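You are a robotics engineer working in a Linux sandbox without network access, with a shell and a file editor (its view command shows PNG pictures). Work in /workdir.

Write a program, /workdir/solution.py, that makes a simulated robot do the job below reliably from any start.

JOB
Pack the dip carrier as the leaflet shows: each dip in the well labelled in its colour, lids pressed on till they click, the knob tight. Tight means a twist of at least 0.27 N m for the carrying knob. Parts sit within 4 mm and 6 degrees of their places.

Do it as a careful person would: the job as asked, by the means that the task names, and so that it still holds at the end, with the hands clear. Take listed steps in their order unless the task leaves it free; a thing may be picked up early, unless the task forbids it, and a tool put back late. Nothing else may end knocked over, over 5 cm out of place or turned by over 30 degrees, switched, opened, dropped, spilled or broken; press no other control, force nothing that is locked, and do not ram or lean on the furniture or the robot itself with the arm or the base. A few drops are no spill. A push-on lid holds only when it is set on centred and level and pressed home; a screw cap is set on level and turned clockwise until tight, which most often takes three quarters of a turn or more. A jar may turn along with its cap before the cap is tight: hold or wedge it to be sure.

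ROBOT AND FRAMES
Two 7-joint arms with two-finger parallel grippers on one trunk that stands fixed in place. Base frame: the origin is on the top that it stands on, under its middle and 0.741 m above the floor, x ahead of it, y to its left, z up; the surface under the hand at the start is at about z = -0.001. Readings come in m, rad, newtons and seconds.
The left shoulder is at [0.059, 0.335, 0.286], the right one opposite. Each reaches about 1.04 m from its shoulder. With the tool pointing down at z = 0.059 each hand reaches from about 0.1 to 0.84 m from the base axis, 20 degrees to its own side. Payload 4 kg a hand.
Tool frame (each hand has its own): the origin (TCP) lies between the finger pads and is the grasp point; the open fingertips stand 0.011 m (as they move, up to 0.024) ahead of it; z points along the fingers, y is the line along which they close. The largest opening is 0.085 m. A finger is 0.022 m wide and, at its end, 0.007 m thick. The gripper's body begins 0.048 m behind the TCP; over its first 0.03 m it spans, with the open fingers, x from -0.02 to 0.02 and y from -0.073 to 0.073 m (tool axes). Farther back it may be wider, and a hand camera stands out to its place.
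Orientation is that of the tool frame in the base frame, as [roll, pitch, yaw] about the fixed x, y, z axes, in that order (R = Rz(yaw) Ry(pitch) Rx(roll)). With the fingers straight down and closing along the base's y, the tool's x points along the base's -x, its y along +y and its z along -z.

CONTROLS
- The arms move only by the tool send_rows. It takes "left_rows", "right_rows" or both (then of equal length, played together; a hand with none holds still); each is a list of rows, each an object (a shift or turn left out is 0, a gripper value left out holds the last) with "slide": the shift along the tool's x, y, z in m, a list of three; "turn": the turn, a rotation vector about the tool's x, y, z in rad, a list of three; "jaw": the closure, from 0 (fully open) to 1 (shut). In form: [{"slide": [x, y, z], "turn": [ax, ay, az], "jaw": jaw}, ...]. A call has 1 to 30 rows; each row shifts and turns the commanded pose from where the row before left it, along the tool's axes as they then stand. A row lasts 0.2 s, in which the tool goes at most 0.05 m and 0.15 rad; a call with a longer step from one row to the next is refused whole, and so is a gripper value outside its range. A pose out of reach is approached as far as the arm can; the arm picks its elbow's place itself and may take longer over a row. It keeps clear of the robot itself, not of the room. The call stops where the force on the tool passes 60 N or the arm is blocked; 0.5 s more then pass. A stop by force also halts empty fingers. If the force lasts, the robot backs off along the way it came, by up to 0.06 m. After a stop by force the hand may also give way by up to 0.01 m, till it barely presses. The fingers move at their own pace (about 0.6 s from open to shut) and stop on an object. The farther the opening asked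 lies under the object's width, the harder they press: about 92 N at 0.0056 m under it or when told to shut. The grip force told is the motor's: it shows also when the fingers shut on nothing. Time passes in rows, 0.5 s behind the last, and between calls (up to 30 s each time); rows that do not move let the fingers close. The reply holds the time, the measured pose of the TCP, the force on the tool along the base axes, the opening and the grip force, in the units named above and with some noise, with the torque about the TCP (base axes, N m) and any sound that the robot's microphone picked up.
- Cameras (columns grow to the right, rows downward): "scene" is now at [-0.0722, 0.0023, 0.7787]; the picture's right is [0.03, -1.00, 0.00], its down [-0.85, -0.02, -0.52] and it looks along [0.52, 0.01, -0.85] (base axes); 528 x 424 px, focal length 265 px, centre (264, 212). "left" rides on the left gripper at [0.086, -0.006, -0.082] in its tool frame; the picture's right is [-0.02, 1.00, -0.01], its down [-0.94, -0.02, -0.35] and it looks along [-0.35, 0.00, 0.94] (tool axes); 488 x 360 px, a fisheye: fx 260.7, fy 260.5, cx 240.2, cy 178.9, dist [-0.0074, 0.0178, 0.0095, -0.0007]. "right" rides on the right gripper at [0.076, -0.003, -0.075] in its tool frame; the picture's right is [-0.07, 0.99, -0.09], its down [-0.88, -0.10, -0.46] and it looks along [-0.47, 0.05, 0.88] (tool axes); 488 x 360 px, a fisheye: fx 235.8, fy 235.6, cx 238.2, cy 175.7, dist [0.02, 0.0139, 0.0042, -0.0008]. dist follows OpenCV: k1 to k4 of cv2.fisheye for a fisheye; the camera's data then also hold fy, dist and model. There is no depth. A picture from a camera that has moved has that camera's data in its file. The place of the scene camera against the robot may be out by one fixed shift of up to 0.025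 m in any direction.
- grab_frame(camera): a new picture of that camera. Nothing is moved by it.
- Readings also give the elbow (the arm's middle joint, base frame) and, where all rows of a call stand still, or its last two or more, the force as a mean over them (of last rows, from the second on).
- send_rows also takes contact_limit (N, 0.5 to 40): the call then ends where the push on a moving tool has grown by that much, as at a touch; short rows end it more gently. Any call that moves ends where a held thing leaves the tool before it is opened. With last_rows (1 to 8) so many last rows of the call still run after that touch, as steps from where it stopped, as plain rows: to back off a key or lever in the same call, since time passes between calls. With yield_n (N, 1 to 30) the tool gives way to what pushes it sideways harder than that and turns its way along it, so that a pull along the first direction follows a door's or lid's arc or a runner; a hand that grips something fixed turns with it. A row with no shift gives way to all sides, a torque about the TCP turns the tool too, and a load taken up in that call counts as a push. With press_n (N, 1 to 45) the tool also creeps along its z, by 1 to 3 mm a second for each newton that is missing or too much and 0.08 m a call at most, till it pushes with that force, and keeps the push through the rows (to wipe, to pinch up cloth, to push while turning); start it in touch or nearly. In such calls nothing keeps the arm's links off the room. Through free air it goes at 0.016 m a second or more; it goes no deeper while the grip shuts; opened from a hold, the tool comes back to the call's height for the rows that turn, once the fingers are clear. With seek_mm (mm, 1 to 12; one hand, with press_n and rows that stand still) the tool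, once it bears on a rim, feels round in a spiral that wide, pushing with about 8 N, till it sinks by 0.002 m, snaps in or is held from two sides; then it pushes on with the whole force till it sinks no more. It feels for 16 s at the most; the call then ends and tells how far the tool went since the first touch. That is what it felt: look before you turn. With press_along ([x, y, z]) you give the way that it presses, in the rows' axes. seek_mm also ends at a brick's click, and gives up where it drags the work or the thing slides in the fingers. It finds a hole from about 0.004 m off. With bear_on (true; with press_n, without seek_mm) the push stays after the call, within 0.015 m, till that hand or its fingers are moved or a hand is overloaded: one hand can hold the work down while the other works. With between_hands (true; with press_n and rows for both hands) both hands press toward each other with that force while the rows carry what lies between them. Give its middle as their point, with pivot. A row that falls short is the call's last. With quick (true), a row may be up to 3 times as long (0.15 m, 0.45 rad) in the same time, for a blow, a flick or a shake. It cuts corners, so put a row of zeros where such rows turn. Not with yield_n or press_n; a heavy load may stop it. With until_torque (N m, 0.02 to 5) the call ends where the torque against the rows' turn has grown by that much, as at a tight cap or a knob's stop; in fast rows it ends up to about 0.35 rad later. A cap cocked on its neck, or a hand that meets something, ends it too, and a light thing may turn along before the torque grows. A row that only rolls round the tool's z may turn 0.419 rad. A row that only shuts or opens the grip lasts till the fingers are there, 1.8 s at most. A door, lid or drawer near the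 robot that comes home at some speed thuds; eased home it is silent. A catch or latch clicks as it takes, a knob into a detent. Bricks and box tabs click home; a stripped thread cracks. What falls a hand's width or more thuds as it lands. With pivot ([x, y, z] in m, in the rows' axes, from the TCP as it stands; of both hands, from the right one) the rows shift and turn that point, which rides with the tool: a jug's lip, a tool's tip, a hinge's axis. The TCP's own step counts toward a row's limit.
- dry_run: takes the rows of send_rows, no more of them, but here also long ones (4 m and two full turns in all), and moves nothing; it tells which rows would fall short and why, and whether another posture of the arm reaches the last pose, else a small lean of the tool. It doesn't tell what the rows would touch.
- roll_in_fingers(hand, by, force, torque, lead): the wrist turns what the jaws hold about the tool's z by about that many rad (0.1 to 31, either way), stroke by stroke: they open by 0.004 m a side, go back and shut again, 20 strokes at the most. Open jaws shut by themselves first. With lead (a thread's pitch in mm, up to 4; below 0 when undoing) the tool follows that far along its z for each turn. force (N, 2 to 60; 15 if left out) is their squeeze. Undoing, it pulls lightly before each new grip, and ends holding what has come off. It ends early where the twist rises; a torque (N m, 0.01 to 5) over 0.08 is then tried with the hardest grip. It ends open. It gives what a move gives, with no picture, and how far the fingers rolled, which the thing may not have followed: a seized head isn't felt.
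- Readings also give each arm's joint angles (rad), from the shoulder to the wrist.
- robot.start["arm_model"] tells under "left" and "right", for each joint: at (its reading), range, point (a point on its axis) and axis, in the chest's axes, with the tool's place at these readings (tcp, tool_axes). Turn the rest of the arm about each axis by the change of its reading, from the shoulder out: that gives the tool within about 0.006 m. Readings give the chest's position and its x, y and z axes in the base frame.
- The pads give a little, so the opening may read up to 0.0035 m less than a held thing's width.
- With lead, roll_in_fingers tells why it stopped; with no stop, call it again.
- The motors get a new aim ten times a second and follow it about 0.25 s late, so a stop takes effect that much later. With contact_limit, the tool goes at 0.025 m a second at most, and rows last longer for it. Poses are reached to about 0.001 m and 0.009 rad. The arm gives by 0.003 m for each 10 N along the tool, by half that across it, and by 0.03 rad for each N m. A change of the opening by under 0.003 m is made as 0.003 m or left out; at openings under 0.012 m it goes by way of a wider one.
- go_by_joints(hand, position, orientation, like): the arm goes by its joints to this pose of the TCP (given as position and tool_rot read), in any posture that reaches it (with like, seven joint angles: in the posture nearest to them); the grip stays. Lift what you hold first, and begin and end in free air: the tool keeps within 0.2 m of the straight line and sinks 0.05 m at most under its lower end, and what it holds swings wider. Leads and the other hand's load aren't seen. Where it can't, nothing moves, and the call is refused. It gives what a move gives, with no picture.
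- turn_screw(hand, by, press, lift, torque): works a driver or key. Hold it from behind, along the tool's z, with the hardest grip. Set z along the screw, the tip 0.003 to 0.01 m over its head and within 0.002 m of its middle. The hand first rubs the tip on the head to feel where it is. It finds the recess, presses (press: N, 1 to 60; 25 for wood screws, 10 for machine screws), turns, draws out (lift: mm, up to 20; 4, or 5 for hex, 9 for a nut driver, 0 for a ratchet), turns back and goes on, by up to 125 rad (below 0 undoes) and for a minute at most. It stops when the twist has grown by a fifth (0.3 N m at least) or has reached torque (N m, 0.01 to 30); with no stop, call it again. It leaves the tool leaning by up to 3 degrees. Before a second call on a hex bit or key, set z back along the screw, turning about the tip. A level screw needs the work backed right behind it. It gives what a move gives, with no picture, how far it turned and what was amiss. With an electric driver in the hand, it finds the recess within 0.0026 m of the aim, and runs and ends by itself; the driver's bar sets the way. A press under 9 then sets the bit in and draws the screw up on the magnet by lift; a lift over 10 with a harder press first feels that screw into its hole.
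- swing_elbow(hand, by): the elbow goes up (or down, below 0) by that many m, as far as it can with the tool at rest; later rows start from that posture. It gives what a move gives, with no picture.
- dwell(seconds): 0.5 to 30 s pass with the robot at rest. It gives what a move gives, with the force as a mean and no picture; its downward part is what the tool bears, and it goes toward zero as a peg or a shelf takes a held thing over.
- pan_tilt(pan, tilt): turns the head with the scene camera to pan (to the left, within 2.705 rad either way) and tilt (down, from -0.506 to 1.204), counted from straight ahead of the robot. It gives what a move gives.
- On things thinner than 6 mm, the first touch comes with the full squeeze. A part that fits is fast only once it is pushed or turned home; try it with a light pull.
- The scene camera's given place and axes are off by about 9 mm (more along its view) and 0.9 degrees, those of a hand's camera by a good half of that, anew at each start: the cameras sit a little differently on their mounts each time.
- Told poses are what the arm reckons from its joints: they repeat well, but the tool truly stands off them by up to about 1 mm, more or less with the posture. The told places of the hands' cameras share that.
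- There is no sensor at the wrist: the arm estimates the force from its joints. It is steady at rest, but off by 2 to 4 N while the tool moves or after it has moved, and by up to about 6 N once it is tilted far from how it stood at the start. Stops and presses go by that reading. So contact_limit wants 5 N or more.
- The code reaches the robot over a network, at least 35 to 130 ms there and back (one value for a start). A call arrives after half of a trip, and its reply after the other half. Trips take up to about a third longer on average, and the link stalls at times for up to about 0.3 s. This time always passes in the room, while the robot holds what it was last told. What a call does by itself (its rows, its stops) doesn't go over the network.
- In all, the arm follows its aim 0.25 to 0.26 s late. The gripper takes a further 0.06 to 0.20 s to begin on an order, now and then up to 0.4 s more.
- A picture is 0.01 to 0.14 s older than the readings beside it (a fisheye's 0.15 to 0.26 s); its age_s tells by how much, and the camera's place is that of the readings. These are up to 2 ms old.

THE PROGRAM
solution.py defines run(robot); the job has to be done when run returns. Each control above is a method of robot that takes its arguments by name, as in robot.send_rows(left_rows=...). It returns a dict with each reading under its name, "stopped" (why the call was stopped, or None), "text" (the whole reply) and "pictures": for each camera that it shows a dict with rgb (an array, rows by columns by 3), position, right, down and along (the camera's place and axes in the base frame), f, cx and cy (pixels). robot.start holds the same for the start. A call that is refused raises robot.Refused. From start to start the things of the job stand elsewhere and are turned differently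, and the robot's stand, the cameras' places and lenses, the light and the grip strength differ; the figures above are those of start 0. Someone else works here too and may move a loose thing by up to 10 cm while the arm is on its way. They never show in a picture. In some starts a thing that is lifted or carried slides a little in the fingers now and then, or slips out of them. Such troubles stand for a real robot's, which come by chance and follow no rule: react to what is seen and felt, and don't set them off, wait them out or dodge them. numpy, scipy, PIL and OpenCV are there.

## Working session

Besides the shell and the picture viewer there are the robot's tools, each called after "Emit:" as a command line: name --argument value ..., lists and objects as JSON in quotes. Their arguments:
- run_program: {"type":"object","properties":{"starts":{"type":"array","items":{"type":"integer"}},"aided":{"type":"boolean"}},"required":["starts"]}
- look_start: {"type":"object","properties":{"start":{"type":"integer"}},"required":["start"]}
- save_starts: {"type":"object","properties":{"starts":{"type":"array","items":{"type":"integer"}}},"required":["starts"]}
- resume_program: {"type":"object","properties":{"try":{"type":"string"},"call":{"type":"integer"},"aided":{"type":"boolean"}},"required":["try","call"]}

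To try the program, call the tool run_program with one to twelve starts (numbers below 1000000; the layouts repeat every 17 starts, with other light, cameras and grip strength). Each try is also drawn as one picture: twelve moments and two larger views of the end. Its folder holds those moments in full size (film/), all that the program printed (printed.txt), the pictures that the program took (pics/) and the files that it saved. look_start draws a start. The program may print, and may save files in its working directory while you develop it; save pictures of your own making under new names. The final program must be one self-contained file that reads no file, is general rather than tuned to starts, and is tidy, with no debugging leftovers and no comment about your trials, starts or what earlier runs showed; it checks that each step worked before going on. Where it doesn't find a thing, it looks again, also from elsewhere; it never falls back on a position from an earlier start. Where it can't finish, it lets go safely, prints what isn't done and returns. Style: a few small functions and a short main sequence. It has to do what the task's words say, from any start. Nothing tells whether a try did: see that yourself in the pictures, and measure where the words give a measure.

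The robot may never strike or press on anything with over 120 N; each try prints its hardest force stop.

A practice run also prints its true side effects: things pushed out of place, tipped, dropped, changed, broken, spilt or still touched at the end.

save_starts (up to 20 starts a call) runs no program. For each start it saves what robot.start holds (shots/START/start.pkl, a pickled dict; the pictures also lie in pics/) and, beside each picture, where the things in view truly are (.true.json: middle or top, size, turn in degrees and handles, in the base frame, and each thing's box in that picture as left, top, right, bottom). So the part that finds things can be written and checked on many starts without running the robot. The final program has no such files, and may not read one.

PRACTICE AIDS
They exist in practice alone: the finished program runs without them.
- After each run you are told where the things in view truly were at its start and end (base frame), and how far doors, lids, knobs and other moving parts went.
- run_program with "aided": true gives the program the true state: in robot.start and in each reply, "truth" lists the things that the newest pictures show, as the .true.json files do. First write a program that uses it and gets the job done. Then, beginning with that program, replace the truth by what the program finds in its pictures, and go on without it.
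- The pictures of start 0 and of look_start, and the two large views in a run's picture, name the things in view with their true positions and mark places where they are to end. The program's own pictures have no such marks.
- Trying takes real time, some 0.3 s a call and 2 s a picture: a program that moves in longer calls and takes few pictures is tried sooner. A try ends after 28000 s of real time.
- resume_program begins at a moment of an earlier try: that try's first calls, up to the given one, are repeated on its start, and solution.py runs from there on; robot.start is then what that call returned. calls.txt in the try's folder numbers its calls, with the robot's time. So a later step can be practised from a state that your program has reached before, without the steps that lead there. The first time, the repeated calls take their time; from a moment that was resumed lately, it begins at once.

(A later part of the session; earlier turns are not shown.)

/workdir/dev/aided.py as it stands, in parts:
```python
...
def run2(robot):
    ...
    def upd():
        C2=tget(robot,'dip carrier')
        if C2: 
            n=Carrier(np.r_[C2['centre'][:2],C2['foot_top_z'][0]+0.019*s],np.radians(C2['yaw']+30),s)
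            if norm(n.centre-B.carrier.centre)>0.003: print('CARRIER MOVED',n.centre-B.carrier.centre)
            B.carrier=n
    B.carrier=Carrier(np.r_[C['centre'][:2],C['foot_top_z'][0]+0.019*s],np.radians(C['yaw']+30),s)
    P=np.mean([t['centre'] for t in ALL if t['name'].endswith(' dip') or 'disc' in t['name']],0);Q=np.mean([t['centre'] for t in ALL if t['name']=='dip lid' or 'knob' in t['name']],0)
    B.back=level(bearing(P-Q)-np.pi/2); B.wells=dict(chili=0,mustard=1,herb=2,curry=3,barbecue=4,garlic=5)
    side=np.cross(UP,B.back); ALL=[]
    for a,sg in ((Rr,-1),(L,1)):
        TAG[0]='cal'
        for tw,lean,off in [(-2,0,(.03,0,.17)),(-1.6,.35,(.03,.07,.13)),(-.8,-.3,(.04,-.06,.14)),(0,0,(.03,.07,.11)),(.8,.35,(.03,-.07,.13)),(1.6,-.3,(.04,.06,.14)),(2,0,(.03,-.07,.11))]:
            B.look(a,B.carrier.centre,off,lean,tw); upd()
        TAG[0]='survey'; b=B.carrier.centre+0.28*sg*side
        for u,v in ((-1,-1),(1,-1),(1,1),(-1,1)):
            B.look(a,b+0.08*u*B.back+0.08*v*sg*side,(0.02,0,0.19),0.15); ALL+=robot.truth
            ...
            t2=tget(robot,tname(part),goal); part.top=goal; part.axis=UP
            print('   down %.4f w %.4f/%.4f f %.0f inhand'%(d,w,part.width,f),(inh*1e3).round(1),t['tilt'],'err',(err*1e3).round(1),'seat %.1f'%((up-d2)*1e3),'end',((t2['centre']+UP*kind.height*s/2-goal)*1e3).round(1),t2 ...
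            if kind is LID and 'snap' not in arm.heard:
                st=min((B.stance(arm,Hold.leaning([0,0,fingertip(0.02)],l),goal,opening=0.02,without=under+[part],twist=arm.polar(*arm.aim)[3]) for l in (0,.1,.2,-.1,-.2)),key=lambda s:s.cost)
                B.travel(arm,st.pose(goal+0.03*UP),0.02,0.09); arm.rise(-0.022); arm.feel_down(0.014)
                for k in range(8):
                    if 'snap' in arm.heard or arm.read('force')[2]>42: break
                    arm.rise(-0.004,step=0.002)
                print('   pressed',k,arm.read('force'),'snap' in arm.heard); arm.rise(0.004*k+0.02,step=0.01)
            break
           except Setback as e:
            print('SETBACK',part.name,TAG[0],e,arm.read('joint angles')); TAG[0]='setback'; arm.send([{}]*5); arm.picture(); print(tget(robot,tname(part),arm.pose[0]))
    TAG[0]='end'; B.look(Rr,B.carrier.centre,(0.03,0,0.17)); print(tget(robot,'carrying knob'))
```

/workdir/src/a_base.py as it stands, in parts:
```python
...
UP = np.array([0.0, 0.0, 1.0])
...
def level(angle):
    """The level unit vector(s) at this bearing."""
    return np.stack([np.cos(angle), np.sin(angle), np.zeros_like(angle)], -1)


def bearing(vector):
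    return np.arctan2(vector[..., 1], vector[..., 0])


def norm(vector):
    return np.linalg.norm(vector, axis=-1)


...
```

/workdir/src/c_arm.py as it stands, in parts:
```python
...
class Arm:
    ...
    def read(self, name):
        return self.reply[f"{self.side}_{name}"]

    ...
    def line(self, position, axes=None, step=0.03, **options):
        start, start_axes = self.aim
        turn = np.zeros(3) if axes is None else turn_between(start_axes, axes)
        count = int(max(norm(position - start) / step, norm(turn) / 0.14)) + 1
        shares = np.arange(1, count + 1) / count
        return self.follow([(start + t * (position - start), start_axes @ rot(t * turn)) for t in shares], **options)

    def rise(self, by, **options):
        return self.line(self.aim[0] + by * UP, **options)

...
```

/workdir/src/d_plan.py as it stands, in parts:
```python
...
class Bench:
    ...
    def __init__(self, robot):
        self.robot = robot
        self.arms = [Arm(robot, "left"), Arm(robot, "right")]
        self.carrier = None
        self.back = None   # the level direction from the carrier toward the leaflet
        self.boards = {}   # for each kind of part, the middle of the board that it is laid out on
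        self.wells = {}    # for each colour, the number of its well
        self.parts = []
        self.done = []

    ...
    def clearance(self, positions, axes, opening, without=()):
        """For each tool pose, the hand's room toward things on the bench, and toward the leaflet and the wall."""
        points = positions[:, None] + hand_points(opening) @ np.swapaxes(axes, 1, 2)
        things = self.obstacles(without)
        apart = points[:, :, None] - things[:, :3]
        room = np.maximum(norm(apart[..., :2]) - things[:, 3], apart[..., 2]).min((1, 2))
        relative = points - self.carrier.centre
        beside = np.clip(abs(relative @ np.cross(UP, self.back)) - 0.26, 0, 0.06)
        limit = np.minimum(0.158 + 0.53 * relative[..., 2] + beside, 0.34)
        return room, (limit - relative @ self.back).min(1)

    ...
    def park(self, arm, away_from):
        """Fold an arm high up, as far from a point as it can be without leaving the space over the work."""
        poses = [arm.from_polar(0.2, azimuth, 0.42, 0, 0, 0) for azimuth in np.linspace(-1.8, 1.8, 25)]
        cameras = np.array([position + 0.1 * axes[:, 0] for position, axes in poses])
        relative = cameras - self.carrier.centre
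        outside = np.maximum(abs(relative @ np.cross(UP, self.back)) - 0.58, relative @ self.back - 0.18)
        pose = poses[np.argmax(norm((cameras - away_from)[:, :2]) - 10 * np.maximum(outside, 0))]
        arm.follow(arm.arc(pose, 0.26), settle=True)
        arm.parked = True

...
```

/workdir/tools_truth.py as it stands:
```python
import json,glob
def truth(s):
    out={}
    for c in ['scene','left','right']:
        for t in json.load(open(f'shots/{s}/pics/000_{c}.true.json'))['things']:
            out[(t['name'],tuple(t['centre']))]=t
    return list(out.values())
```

View /workdir/runs/013_start19/film.png

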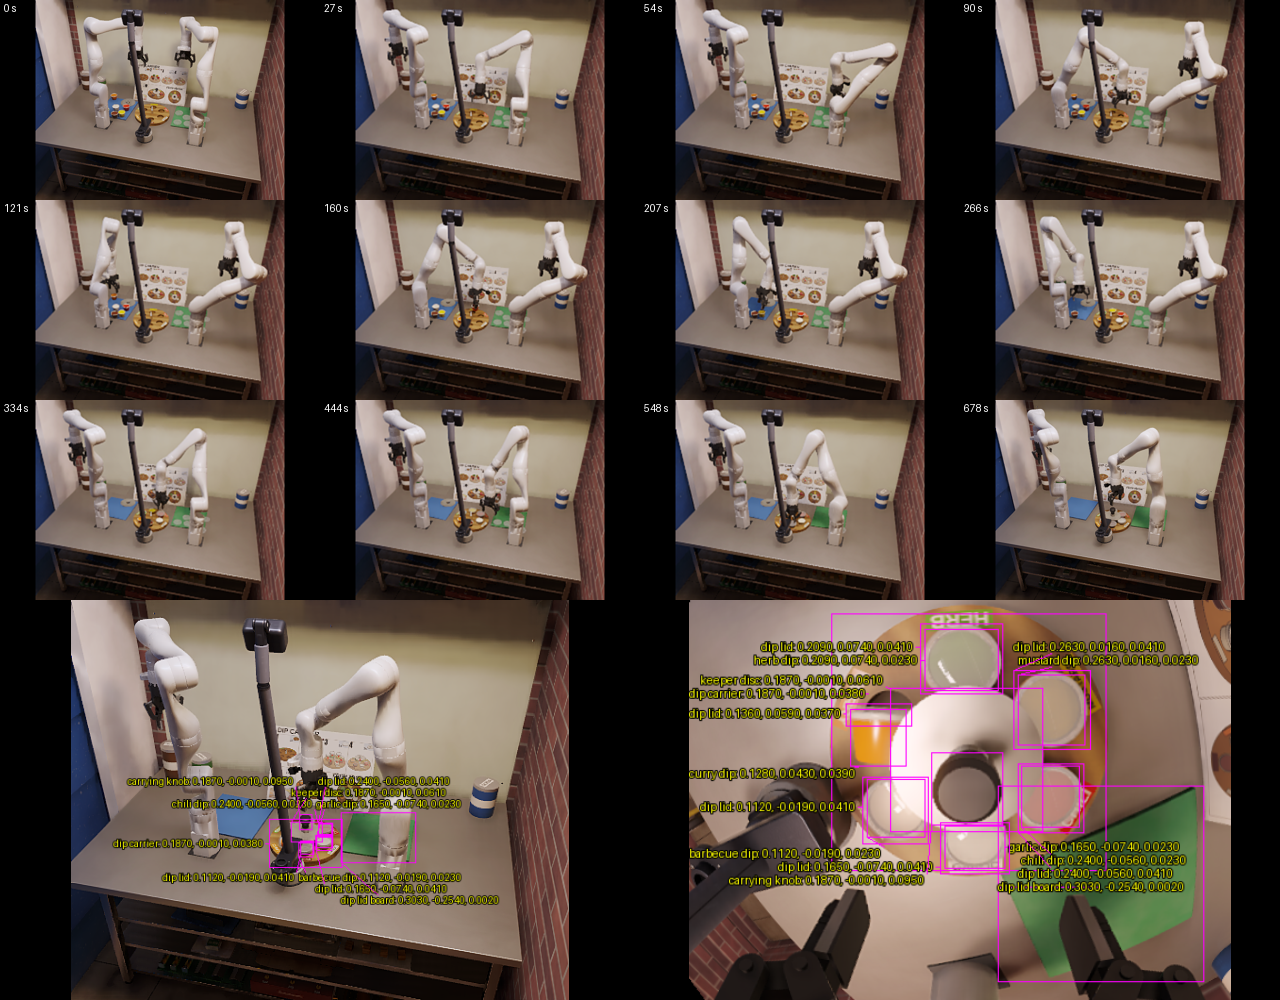

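```bash
cd /workdir && cat dev/leaf.py; python3 - <<'E'
import numpy as np
from tools_truth import truth
np.set_printoptions(precision=3,suppress=True,linewidth=200)
for l in range(17):
    T={}
    for s in (l,l+17,l+34):
        for t in truth(s): T[t['name']]=t
    if l==0: print(list(T))
    try:
        a,b,c=[np.array(T[n]['centre'])[:2] for n in ('dip pot board','dip lid board','dip carrier')]
    except KeyError as e: print(l,e); continue
    side=(a-b)/np.linalg.norm(a-b); back=np.array([side[1],-side[0]]); m=(a+b)/2
    lf=[n for n in T if 'leaflet' in n or 'card' in n or 'stand' in n]
    print(l,'sep %.3f'%np.linalg.norm(a-b),'dir %.0f'%np.degrees(np.arctan2(back[1],back[0])),'carrier',np.array([(c-m)@back,(c-m)@side]),[(n,np.array([(np.array(T[n]['centre'])[:2]-m)@back,(np.array(T[n]['centre'])[:2]-m)@side]),T[n]['yaw']) for n in lf])
E
```

```text
import sys,json; sys.path.insert(0,'dev'); sys.path.insert(0,'.')
from vis0 import *
from tools_truth import *
for l in range(17):
    T=truth(l)+truth(l+17)+truth(l+34); g=lambda n:[t for t in T if t['name']==n]
    c=np.array(g('dip carrier')[0]['centre']); o=[]
    P=np.mean([t['centre'] for t in T if t['name'].endswith(' dip') or 'disc' in t['name']],0);Q=np.mean([t['centre'] for t in T if t['name']=='dip lid' or 'knob' in t['name']],0)
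    a=np.arctan2(*(P-Q)[1::-1])-np.pi/2
    for n in sorted({t['name'] for t in T}):
        if n.endswith((' dip','lid','knob','disc','carrier')): continue
        t=g(n)[0]; d=rot(-a*UP)@(np.array(t['centre'])-c); o.append('%s (%.2f %.2f) %d'%(n[4:11],d[0],d[1],t['yaw']+90-np.degrees(a))+(str(t['size']) if 'tin' in n else ''))
    d=pickle.load(open(f'shots/{l}/start.pkl','rb'))
    print(l,int(np.degrees(a)),o,d['left_joint angles'][6],d['right_joint angles'][6])
cal=pickle.load(open('runs/007_start1/cal.pkl','rb'))
def load(f):
    d=json.load(open(f+'.json')); d['rgb']=cv2.imread(f+'.png')[...,::-1].copy()
    return View(d,cal[f.split('_')[-1]][7:])
V=[load('runs/003_start1/pics/%03d_left'%i) for i in (3,8,13,6,10,15)]
def tri(obs):
    r=least_squares(lambda X:np.concatenate([V[i].project(X)-np.array(u)/1.2 for i,u in obs]),[.65,0,.1]); return rot(np.radians(5)*UP)@(r.x-[.663,.066,0]),r.fun
print(tri([(0,(45,287)),(1,(1282-1172,299))]),tri([(3,(637-586,127)),(4,(115,545-432)),(5,(1387-1172,529-432))]))
['dip carrier', 'barbecue dip', 'garlic dip', 'chili dip', 'mustard dip', 'herb dip', 'curry dip', 'keeper disc', 'dip lid', 'carrying knob', 'dip pot board', 'dip lid board']
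0 sep 0.579 dir 2 carrier [ 0.011 -0.009] []
1 'dip lid board'
2 'dip pot board'
3 'dip pot board'
4 sep 0.557 dir 4 carrier [0.005 0.009] [('dip leaflet', array([0.25 , 0.015]), -84.0)]
5 sep 0.555 dir -5 carrier [-0.019  0.008] [('dip leaflet', array([ 0.241, -0.003]), -95.0)]
6 sep 0.575 dir 2 carrier [-0.013  0.016] [('dip leaflet', array([ 0.235, -0.001]), -88.0)]
7 sep 0.574 dir 2 carrier [-0.005  0.011] []
8 sep 0.556 dir 6 carrier [-0.022  0.007] []
9 'dip pot board'
10 sep 0.531 dir -2 carrier [-0.017 -0.01 ] []
11 sep 0.554 dir 7 carrier [-0.005  0.002] []
12 sep 0.559 dir -4 carrier [-0.032 -0.   ] []
13 'dip pot board'
14 'dip pot board'
15 sep 0.565 dir 5 carrier [ 0.005 -0.019] []
16 'dip pot board'
```

```bash
cd /workdir && python3 - <<'E'
import re
p=open('src/d_plan.py').read()
p=p.replace("        self.back = None   # the level direction from the carrier toward the leaflet\n","        self.middle = None  # the middle of the layout, between the two boards\n        self.back = None    # the level direction from there toward the leaflet\n")
p=p.replace("relative = points - self.carrier.centre","relative = points - self.middle").replace("relative = cameras - self.carrier.centre","relative = cameras - self.middle")
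open('src/d_plan.py','w').write(p)
a=open('dev/aided.py').read()
a=a.replace("    B.back=level(bearing(P-Q)-np.pi/2);","    B.middle=B.carrier.centre; B.back=level(bearing(P-Q)-np.pi/2);")
a=a.replace("""'snap' in arm.heard); arm.rise(0.004*k+0.02,step=0.01)""","""'snap' in arm.heard); pz=arm.aim[0]+(0.004*k+0.02)*UP
                try: arm.line(pz,step=0.01)
                except Setback: arm.line(pz,step=0.01)""")
open('dev/aided.py','w').write(a)
E
cat src/a_base.py src/c_arm.py src/d_plan.py dev/aided.py > solution.py; python3 -c "import solution"
```

```text
(no output)
```

Emit:
run_program --starts '[21,26,29,39]' --aided true

```text
start 21: the program ran to its end; ended at 673 s after 436 calls; force stops 0; side effects: dips garlic broken; dips herb broken; dips curry broken; picture: runs/014_start21/film.png
truly, at the start (base frame, m): dip carrier middle [0.384, 0.032, 0.031], turned 103.0 degrees; barbecue dip middle [0.233, 0.413, 0.015], turned 52.0 degrees; garlic dip middle [0.412, 0.356, 0.019], turned -66.0 degrees; chili dip middle [0.253, 0.211, 0.019], turned 88.0 degrees; mustard dip middle [0.23, 0.319, 0.019], turned -37.0 degrees; herb dip middle [0.363, 0.213, 0.019], turned -111.0 degrees; curry dip middle [0.345, 0.439, 0.01], turned 119.0 degrees; keeper disc middle [0.455, 0.266, 0.009], turned 104.0 degrees; dip lid middle [0.397, -0.385, 0.002], turned -96.0 degrees; dip lid middle [0.287, -0.28, 0.006], turned -105.0 degrees; dip lid middle [0.293, -0.362, 0.006], turned -108.0 degrees; dip lid middle [0.371, -0.198, 0.006], turned -156.0 degrees; dip lid middle [0.506, -0.313, 0.006], turned -174.0 degrees; dip lid middle [0.376, -0.298, 0.006], turned 62.0 degrees; carrying knob middle [0.455, -0.204, 0.021], turned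 28.0 degrees; dip pot board middle [0.359, 0.3, -0.004], turned -83.0 degrees
truly, at the end (base frame, m): dip carrier middle [0.384, 0.032, 0.031], turned 103.0 degrees; barbecue dip middle [0.456, 0.05, 0.016], turned -89.0 degrees; garlic dip middle [0.412, 0.358, 0.019], turned -66.0 degrees; chili dip middle [0.334, 0.085, 0.016], turned 88.0 degrees; mustard dip middle [0.346, 0.282, 0.024], turned 95.0 degrees; herb dip middle [0.362, 0.212, 0.019], turned -110.0 degrees; curry dip middle [0.345, 0.439, 0.01], turned 119.0 degrees; keeper disc middle [0.384, 0.032, 0.047], turned -1.0 degrees; dip lid middle [0.331, 0.289, 0.029], turned -58.0 degrees; dip lid middle [0.158, 0.084, -0.003], turned -163.0 degrees; dip lid middle [0.456, 0.05, 0.033], turned -25.0 degrees; dip lid middle [0.362, 0.212, 0.037], turned -88.0 degrees; dip lid middle [0.334, 0.085, 0.033], turned -114.0 degrees; dip lid middle [0.248, 0.351, 0.006], turned 30.0 degrees; carrying knob middle [0.384, 0.032, 0.085], turned 57.0 degrees; dip leaflet middle [0.628, 0.056, 0.124], turned -84.0 degrees
54, 2.32, 0.838, 0.754, -0.923]
{'name': 'dip lid', 'centre': [0.287, -0.28, 0.006], 'size': [0.057, 0.057, 0.01], 'yaw': -105.0, 'tilt': 0, 'foot_top_z': [0.001, 0.011]}
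lid r 0.23 tilt 0 lean -0.1 cost 0.8 0.4
   [523] ['right hand out of reach, approached as far as the arm can: row 13 (row 13: joint 4 at its end (1 is at the shoulder); short by 0.025 m and 0.0 rad)']
SETBACK lid over lid right hand out of reach, approached as far as the arm can: row 13 (row 13: joint 4 at its end (1 is at the shoulder); short by 0.025 m and 0.0 rad) [1.079, 1.389, -0.848, 0.089, 0.778, 1.768, -0.628]
{'name': 'dip lid', 'centre': [0.361, 0.302, 0.084], 'size': [0.057, 0.057, 0.01], 'yaw': -82.0, 'tilt': 0, 'foot_top_z': [0.078, 0.089]}
lid r 0.23 tilt 0 lean -0.1 cost 0.8 0.5
   down 0.0250 w 0.0573/0.0567 f 30 inhand [ 0.2 -0.1  1.8] 0 err [0.4 0.  0.8] seat -0.7 end [ 0.   1.  -0.3] 0 el 0.48
   [564] ['heard: snap']
   pressed 3 [-1.6, -4.7, 20.2] True
MOVED lid close lid [0.027 0.295 0.027] 0
SETBACK lid close lid moved [-0.183, 0.389, -0.813, 2.384, 0.552, 0.553, -1.731]
{'name': 'dip lid', 'centre': [0.314, 0.015, 0.033], 'size': [0.057, 0.057, 0.01], 'yaw': 70.0, 'tilt': 0, 'foot_top_z': [0.028, 0.038]}
lid r 0.43 tilt 0 lean -0.1 cost 0.9 0.5
   [597] ['right hand out of reach, approached as far as the arm can: row 7 (row 7: joint 4 at its end (1 is at the shoulder); short by 0.008 m and 0.0 rad)']
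SETBACK lid over lid right hand out of reach, approached as far as the arm can: row 7 (row 7: joint 4 at its end (1 is at the shoulder); short by 0.008 m and 0.0 rad) [1.03, 1.407, -0.733, 0.019, 0.644, 1.768, -1.059]
{'name': 'dip lid', 'centre': [0.4, 0.293, 0.084], 'size': [0.057, 0.057, 0.01], 'yaw': -50.0, 'tilt': 0, 'foot_top_z': [0.079, 0.09]}
MOVED lid close lid [0.02 0.07 0.  ] 0
SETBACK lid close lid moved [0.323, 0.716, -1.11, 1.951, 0.78, 0.983, -0.763]
{'name': 'dip lid', 'centre': [0.334, 0.085, 0.033], 'size': [0.057, 0.057, 0.01], 'yaw': -114.0, 'tilt': 0, 'foot_top_z': [0.028, 0.038]}
keeper disc r 0.40 tilt 0 lean -0.0 cost 0.2 0.0
   down 0.0250 w 0.0296/0.0304 f 24 inhand [-0.4 -0.1  0.5] 0 err [-0.7 -0.1  0.2] seat 1.0 end [0.  0.  0.3] 0 el 0.62
knob r 0.42 tilt 0 lean -0.0 cost 0.0 0.0
   down 0.0250 w 0.0381/0.0381 f 27 inhand [-0.4  0.1 -0.5] 0 err [ 0.1 -0.2 -0.1] seat 0.0 end [0.  0.  1.2] 0 el 0.56
{'name': 'carrying knob', 'centre': [0.384, 0.032, 0.085], 'size': [0.039, 0.039, 0.041], 'yaw': 57.0, 'tilt': 0, 'foot_top_z': [0.065, 0.105]}

start 26: the program ran to its end; ended at 640 s after 409 calls; force stops 0; side effects: none; picture: runs/014_start26/film.png
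truly, at the start (base frame, m): dip carrier middle [0.398, -0.091, 0.039], turned -54.0 degrees; barbecue dip middle [0.121, 0.186, 0.017], turned -39.0 degrees; garlic dip middle [0.197, -0.028, 0.027], turned -159.0 degrees; chili dip middle [0.298, 0.033, 0.027], turned -162.0 degrees; mustard dip middle [0.237, 0.202, 0.027], turned -1.0 degrees; herb dip middle [0.15, -0.001, 0.027], turned -33.0 degrees; curry dip middle [0.09, 0.091, 0.027], turned -96.0 degrees; keeper disc middle [0.322, 0.127, 0.017], turned 81.0 degrees; dip lid middle [0.516, -0.298, 0.013], turned -118.0 degrees; dip lid middle [0.583, -0.378, 0.013], turned 167.0 degrees; dip lid middle [0.681, -0.397, 0.013], turned -100.0 degrees; dip lid middle [0.594, -0.194, 0.013], turned 124.0 degrees; dip lid middle [0.777, -0.22, 0.013], turned 1.0 degrees; dip lid middle [0.706, -0.292, 0.013], turned 20.0 degrees; carrying knob middle [0.737, -0.351, 0.029], turned 58.0 degrees; dip leaflet middle [0.599, 0.11, 0.131], turned -41.0 degrees
truly, at the end (base frame, m): dip carrier middle [0.398, -0.091, 0.039], turned -54.0 degrees; barbecue dip middle [0.338, -0.135, 0.024], turned -47.0 degrees; garlic dip middle [0.406, -0.165, 0.024], turned -158.0 degrees; chili dip middle [0.465, -0.122, 0.024], turned -110.0 degrees; mustard dip middle [0.459, -0.048, 0.024], turned 14.0 degrees; herb dip middle [0.39, -0.018, 0.024], turned -2.0 degrees; curry dip middle [0.33, -0.061, 0.024], turned -111.0 degrees; keeper disc middle [0.398, -0.091, 0.056], turned 155.0 degrees; dip lid middle [0.406, -0.165, 0.041], turned -103.0 degrees; dip lid middle [0.338, -0.135, 0.041], turned -88.0 degrees; dip lid middle [0.39, -0.018, 0.041], turned -51.0 degrees; dip lid middle [0.33, -0.061, 0.041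], turned 146.0 degrees; dip lid middle [0.465, -0.122, 0.041], turned 38.0 degrees; dip lid middle [0.459, -0.048, 0.041], turned 140.0 degrees; carrying knob middle [0.398, -0.091, 0.093], turned 95.0 degrees; dip pot board middle [0.23, 0.105, 0.003], turned -42.0 degrees
; the commanded pose is now the measured one']
SETBACK lid over lid stopped in row 7 (right hand): the held thing left the tool; the commanded pose is now the measured one [0.258, 0.867, 0.421, 1.07, -0.312, 1.36, 0.201]
{'name': 'dip lid', 'centre': [0.663, -0.319, 0.013], 'size': [0.058, 0.058, 0.01], 'yaw': -73.0, 'tilt': 0, 'foot_top_z': [0.008, 0.019]}
MOVED lid close lid [-0.018  0.078  0.   ] 0
SETBACK lid close lid moved [0.18, 0.841, 0.414, 1.276, -0.346, 1.094, 0.272]
{'name': 'dip lid', 'centre': [0.663, -0.319, 0.013], 'size': [0.058, 0.058, 0.01], 'yaw': -73.0, 'tilt': 0, 'foot_top_z': [0.008, 0.019]}
lid r 0.60 tilt 0 lean -0.1 cost 0.4 0.5
   down 0.0250 w 0.0581/0.0578 f 17 inhand [ 0.4 -0.1  0.2] 0 err [-0.4  0.1  0.2] seat -1.2 end [ 0.   0.  -1.2] 0 el 0.62
   [429] ['heard: snap']
   pressed 3 [-1.6, -0.1, 19.8] True
lid r 0.55 tilt 0 lean -0.0 cost 0.0 0.8
   down 0.0250 w 0.0581/0.0578 f 17 inhand [ 0.4  0.7 -1.4] 1 err [ 0.2 -0.2 -0.5] seat -0.5 end [ 0.   1.  -1.2] 0 el 0.66
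   [465] ['heard: snap']
   pressed 3 [-3.4, -3.4, 21.2] True
lid r 0.52 tilt 0 lean -0.0 cost 0.0 1.0
   down 0.0250 w 0.0581/0.0578 f 16 inhand [-0.2  0.4 -1. ] 1 err [-0.1 -0.1 -0.4] seat -1.8 end [ 1.   0.  -1.2] 0 el 0.67
   [502] ['heard: snap']
   pressed 3 [-1.4, -1.0, 23.4] True
lid r 0.45 tilt 0 lean 0.1 cost 0.4 0.5
   down 0.0250 w 0.0581/0.0578 f 16 inhand [-0.6  0.5 -0.7] 1 err [0.3 0.  0.1] seat -1.2 end [ 0.   0.  -1.2] 0 el 0.67
   [538] ['heard: snap']
   pressed 2 [-2.1, 1.4, 11.4] True
keeper disc r 0.33 tilt 0 lean -0.0 cost 0.5 0.0
   [565] ['stopped in row 6 (left hand): the held thing left the tool; the commanded pose is now the measured one']
SETBACK keeper disc lifted keeper disc stopped in row 6 (left hand): the held thing left the tool; the commanded pose is now the measured one [0.026, 0.675, -0.895, 2.187, 0.874, 0.691, 0.682]
{'name': 'keeper disc', 'centre': [0.322, 0.128, 0.017], 'size': [0.114, 0.114, 0.017], 'yaw': 80.0, 'tilt': 0, 'foot_top_z': [0.008, 0.025]}
keeper disc r 0.33 tilt 0 lean -0.0 cost 0.6 0.0
   down 0.0250 w 0.0312/0.0310 f 16 inhand [-0.3  0.5 -0. ] 0 err [-0.3 -0.1 -0. ] seat -0.5 end [0.  0.  0.2] 0 el 0.57
knob r 0.67 tilt 0 lean -0.0 cost 0.0 0.0
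   down 0.0250 w 0.0388/0.0389 f 16 inhand [0.1 0.6 0.4] 0 err [-0.1 -0.4 -0.5] seat 0.1 end [ 0.   0.  -0.7] 0 el 0.66
{'name': 'carrying knob', 'centre': [0.398, -0.091, 0.093], 'size': [0.04, 0.04, 0.042], 'yaw': 95.0, 'tilt': 0, 'foot_top_z': [0.073, 0.114]}

start 29: the program ran to its end; ended at 560 s after 396 calls; force stops 0; side effects: none; picture: runs/014_start29/film.png
truly, at the start (base frame, m): dip carrier middle [0.394, 0.228, 0.038], turned -4.0 degrees; barbecue dip middle [0.412, 0.603, 0.027], turned 51.0 degrees; garlic dip middle [0.317, 0.415, 0.027], turned -35.0 degrees; chili dip middle [0.324, 0.532, 0.027], turned 165.0 degrees; mustard dip middle [0.416, 0.529, 0.027], turned -147.0 degrees; herb dip middle [0.542, 0.569, 0.027], turned -109.0 degrees; curry dip middle [0.398, 0.421, 0.027], turned 171.0 degrees; keeper disc middle [0.534, 0.452, 0.017], turned -155.0 degrees; dip lid middle [0.286, 0.047, 0.014], turned 47.0 degrees; dip lid middle [0.276, -0.038, 0.014], turned -144.0 degrees; dip lid middle [0.275, -0.13, 0.014], turned 50.0 degrees; dip lid middle [0.39, 0.016, 0.014], turned -62.0 degrees; dip lid middle [0.339, -0.159, 0.014], turned 1.0 degrees; dip lid middle [0.483, -0.15, 0.014], turned -102.0 degrees; carrying knob middle [0.482, -0.085, 0.029], turned -167.0 degrees; dip lid board middle [0.408, -0.053, 0.004], turned -95.0 degrees
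truly, at the end (base frame, m): dip carrier middle [0.4, 0.238, 0.038], turned -4.0 degrees; barbecue dip middle [0.394, 0.164, 0.023], turned -25.0 degrees; garlic dip middle [0.461, 0.196, 0.023], turned -49.0 degrees; chili dip middle [0.466, 0.269, 0.023], turned 120.0 degrees; mustard dip middle [0.405, 0.311, 0.023], turned -146.0 degrees; herb dip middle [0.34, 0.278, 0.023], turned -146.0 degrees; curry dip middle [0.334, 0.205, 0.023], turned 148.0 degrees; keeper disc middle [0.401, 0.239, 0.054], turned 100.0 degrees; dip lid middle [0.34, 0.278, 0.04], turned 32.0 degrees; dip lid middle [0.334, 0.205, 0.04], turned -106.0 degrees; dip lid middle [0.461, 0.196, 0.04], turned 58.0 degrees; dip lid middle [0.466, 0.269, 0.04], turned 21.0 degrees; dip lid middle [0.394, 0.164, 0.04], turned 1.0 degrees; dip lid middle [0.405, 0.311, 0.04], turned -147.0 degrees; carrying knob middle [0.4, 0.238, 0.09], turned 170.0 degrees; dip leaflet middle [0.669, 0.218, 0.131], turned -93.0 degrees
 [-0.1 -0.   0. ] 0 el 0.64
curry dip r 0.35 tilt 0 lean -0.0 cost 0.0 0.8
   down 0.0250 w 0.0486/0.0506 f 7 inhand [-0.4  0.2  0.1] 0 err [ 0.1 -0.  -0.2] seat -1.0 end [-0.2  0.1  0. ] 0 el 0.64
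chili dip r 0.33 tilt 0 lean -0.0 cost 0.0 0.0
   down 0.0250 w 0.0493/0.0506 f 8 inhand [-1.1  0.1  0.8] 0 err [0.1 0.2 0.3] seat 0.1 end [0.2 0.9 0. ] 0 el 0.59
garlic dip r 0.27 tilt 0 lean -0.0 cost 0.0 0.7
   down 0.0250 w 0.0493/0.0506 f 8 inhand [-0.6  0.3  0.4] 0 err [-0.3 -0.2  0.2] seat -0.5 end [-0.7  0.9  0. ] 0 el 0.59
lid r 0.48 tilt 0 lean 0.1 cost 0.4 1.4
   down 0.0250 w 0.0570/0.0569 f 26 inhand [-0.7  0.6 -0.1] 0 err [ 0.6 -0.1  0.1] seat 0.2 end [ 1.   0.  -0.5] 0 el 0.42
   [288] ['heard: snap']
   pressed 5 [-2.0, -5.9, 23.9] True
lid r 0.46 tilt 0 lean 0.1 cost 0.4 1.9
   down 0.0250 w 0.0570/0.0569 f 27 inhand [0.4 0.6 0.5] 0 err [ 0.  -0.5 -0.1] seat -0.3 end [ 1.   0.  -0.5] 0 el 0.44
   [329] ['heard: snap']
   pressed 5 [-1.7, -4.1, 21.5] True
lid r 0.44 tilt 0 lean 0.1 cost 0.4 0.4
   down 0.0250 w 0.0567/0.0569 f 26 inhand [-0.   0.  -0.4] 0 err [0.4 0.2 0.1] seat -0.6 end [ 0.   0.  -0.5] 0 el 0.52
   [369] ['heard: snap']
   pressed 6 [-1.5, -6.1, 28.4] True
lid r 0.36 tilt 0 lean 0.1 cost 0.4 0.4
   down 0.0250 w 0.0570/0.0569 f 25 inhand [-0.6  0.2  0.1] 1 err [ 0.1 -0.1  0. ] seat 0.2 end [ 1.   0.  -0.5] 0 el 0.56
   [405] ['heard: snap']
   pressed 4 [-1.6, -6.4, 23.3] True
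lid r 0.33 tilt 0 lean -0.0 cost 0.0 0.9
   down 0.0250 w 0.0567/0.0569 f 26 inhand [-0.8  0.6 -0.7] 0 err [0.2 0.2 0. ] seat -0.5 end [ 0.   1.  -0.5] 0 el 0.56
   [445] ['heard: snap']
   pressed 7 [-2.5, -6.4, 36.4] True
   [446] ['stopped in row 5 (right hand): the held thing left the tool; the commanded pose is now the measured one']
lid r 0.29 tilt 0 lean -0.0 cost 0.0 0.8
CARRIER MOVED [0.002 0.004 0.   ]
   down 0.0250 w 0.0567/0.0569 f 25 inhand [ 0.3  0.7 -0.7] 1 err [0.4 0.2 0.3] seat -0.9 end [ 1.   0.  -0.5] 0 el 0.50
   [486] ['heard: snap']
   pressed 7 [-4.8, -8.0, 32.6] True
keeper disc r 0.49 tilt 0 lean -0.0 cost 2.0 0.2
   down 0.0250 w 0.0304/0.0305 f 29 inhand [ 0.6 -0.5  0.8] 0 err [ 0.2  0.  -0.1] seat 1.2 end [1.  1.  0.1] 0 el 0.64
knob r 0.49 tilt 0 lean -0.0 cost 0.1 0.0
   down 0.0250 w 0.0388/0.0383 f 26 inhand [ 0.6  0.1 -1. ] 0 err [0.3 0.  0.3] seat -2.5 end [ 0.   0.  -1.2] 0 el 0.51
{'name': 'carrying knob', 'centre': [0.4, 0.238, 0.09], 'size': [0.039, 0.039, 0.041], 'yaw': 170.0, 'tilt': 0, 'foot_top_z': [0.069, 0.11]}

start 39: the program ran to its end; ended at 551 s after 371 calls; force stops 0; side effects: none; picture: runs/014_start39/film.png
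truly, at the start (base frame, m): dip carrier middle [0.415, 0.02, 0.033], turned -89.0 degrees; barbecue dip middle [0.426, 0.191, 0.02], turned -68.0 degrees; garlic dip middle [0.33, 0.421, 0.016], turned 27.0 degrees; chili dip middle [0.418, 0.336, 0.02], turned 157.0 degrees; mustard dip middle [0.35, 0.228, 0.02], turned 35.0 degrees; herb dip middle [0.338, 0.297, 0.02], turned 65.0 degrees; curry dip middle [0.498, 0.341, 0.02], turned 49.0 degrees; keeper disc middle [0.53, 0.216, 0.01], turned 164.0 degrees; dip lid middle [0.285, -0.166, 0.005], turned 35.0 degrees; dip lid middle [0.317, -0.267, 0.007], turned -75.0 degrees; dip lid middle [0.254, -0.346, 0.003], turned -19.0 degrees; dip lid middle [0.409, -0.202, 0.007], turned 155.0 degrees; dip lid middle [0.452, -0.29, 0.007], turned 154.0 degrees; dip lid middle [0.544, -0.266, 0.005], turned 54.0 degrees; carrying knob middle [0.473, -0.412, 0.013], turned 168.0 degrees; dip pot board middle [0.457, 0.287, -0.003], turned -96.0 degrees
truly, at the end (base frame, m): dip carrier middle [0.415, 0.019, 0.033], turned -89.0 degrees; barbecue dip middle [0.338, 0.018, 0.018], turned -38.0 degrees; garlic dip middle [0.379, -0.047, 0.018], turned 3.0 degrees; chili dip middle [0.454, -0.045, 0.018], turned 112.0 degrees; mustard dip middle [0.491, 0.021, 0.018], turned 85.0 degrees; herb dip middle [0.453, 0.087, 0.018], turned 13.0 degrees; curry dip middle [0.376, 0.086, 0.018], turned 11.0 degrees; keeper disc middle [0.416, 0.019, 0.05], turned -90.0 degrees; dip lid middle [0.376, 0.086, 0.036], turned 80.0 degrees; dip lid middle [0.338, 0.018, 0.036], turned 16.0 degrees; dip lid middle [0.379, -0.047, 0.036], turned -41.0 degrees; dip lid middle [0.453, 0.087, 0.036], turned -108.0 degrees; dip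 lid middle [0.491, 0.021, 0.036], turned -154.0 degrees; dip lid middle [0.454, -0.045, 0.036], turned 91.0 degrees; carrying knob middle [0.415, 0.019, 0.089], turned -140.0 degrees; dip leaflet middle [0.673, -0.013, 0.125], turned -95.0 degrees
0.7 -0. ] 0 el 0.64
chili dip r 0.36 tilt 0 lean -0.0 cost 0.0 0.0
   down 0.0250 w 0.0521/0.0527 f 9 inhand [ 0.1 -0.2 -0.7] 0 err [ 0.7  0.4 -0.4] seat -0.5 end [-0.2  0.3 -0. ] 0 el 0.58
mustard dip r 0.31 tilt 0 lean -0.0 cost 0.0 0.2
   down 0.0250 w 0.0521/0.0527 f 11 inhand [-1.1 -0.3 -0.2] 3 err [0.2 0.1 0.5] seat 0.3 end [-0.1 -0.3 -0. ] 0 el 0.59
garlic dip r 0.28 tilt 18 lean -0.2 cost 1.7 1.3
   down 0.0250 w 0.0525/0.0527 f 9 inhand [ 1.1  0.1 -0.5] 1 err [0.5 0.2 0.6] seat -0.6 end [ 0.9 -0.4 -0. ] 0 el 0.57
herb dip r 0.28 tilt 0 lean -0.0 cost 0.0 0.3
   down 0.0250 w 0.0525/0.0527 f 10 inhand [ 0.1  0.2 -0.2] 0 err [ 0.6 -0.4 -0.1] seat -0.5 end [ 0.1 -0.6 -0. ] 0 el 0.62
lid r 0.49 tilt 15 lean 0.6 cost 4.8 2.3
   down 0.0250 w 0.0597/0.0592 f 19 inhand [ 0.3 -0.1  0.8] 0 err [-0.2  0.4 -0.2] seat -0.2 end [ 1.   0.  -0.3] 0 el 0.53
   [298] ['heard: snap']
   pressed 2 [-3.9, -3.4, 12.9] True
lid r 0.39 tilt 0 lean -0.0 cost 0.0 1.0
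   down 0.0250 w 0.0597/0.0592 f 18 inhand [-0.7  0.1 -0.1] 0 err [ 0.  -0.1 -0.3] seat -0.0 end [ 0.  -1.  -0.3] 0 el 0.47
   [331] ['heard: snap']
   pressed 2 [-3.3, -4.9, 10.9] True
lid r 0.37 tilt 0 lean -0.0 cost 0.0 1.2
   down 0.0250 w 0.0597/0.0592 f 18 inhand [-1.9 -0.2 -0. ] 0 err [ 0.   0.  -0.2] seat -0.8 end [ 1.   1.  -0.3] 0 el 0.43
   [365] ['heard: snap']
   pressed 2 [-2.8, -4.2, 12.0] True
lid r 0.28 tilt 15 lean -0.2 cost 1.3 0.8
   down 0.0250 w 0.0597/0.0592 f 19 inhand [ 0.1  0.2 -0. ] 0 err [-0.2 -0.1 -0.5] seat 0.3 end [ 1.   1.  -0.3] 0 el 0.47
   [404] ['heard: snap']
   pressed 4 [-3.5, -6.8, 26.8] True
lid r 0.27 tilt 0 lean -0.1 cost 0.4 0.9
   [431] ['heard: snap']
   down 0.0250 w 0.0597/0.0592 f 19 inhand [-0.7  0.4  1.2] 0 err [-0.4 -0.1 -0.1] seat -0.3 end [-1.   0.  -1.3] 0 el 0.49
lid r 0.19 tilt 10 lean -0.4 cost 2.0 1.7
   down 0.0250 w 0.0591/0.0592 f 18 inhand [1.  0.1 0.4] 1 err [-0.3 -0.   0. ] seat 0.0 end [ 1.   0.  -0.3] 0 el 0.55
   [475] ['heard: snap']
   pressed 2 [-2.9, -1.7, 15.7] True
keeper disc r 0.49 tilt 0 lean -0.0 cost 1.4 0.0
   down 0.0250 w 0.0307/0.0318 f 20 inhand [0.4 0.  0.2] 0 err [-0.5  0.1  0.7] seat 0.3 end [ 1.   0.  -0.1] 0 el 0.63
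knob r 0.42 tilt 0 lean -0.0 cost 0.0 0.0
   down 0.0250 w 0.0403/0.0398 f 19 inhand [ 0.3  0.5 -0.8] 0 err [-0.1 -0.1 -0.6] seat -1.0 end [ 0.  -1.   0.1] 0 el 0.60
{'name': 'carrying knob', 'centre': [0.415, 0.019, 0.089], 'size': [0.041, 0.041, 0.043], 'yaw': -140.0, 'tilt': 0, 'foot_top_z': [0.067, 0.11]}
```

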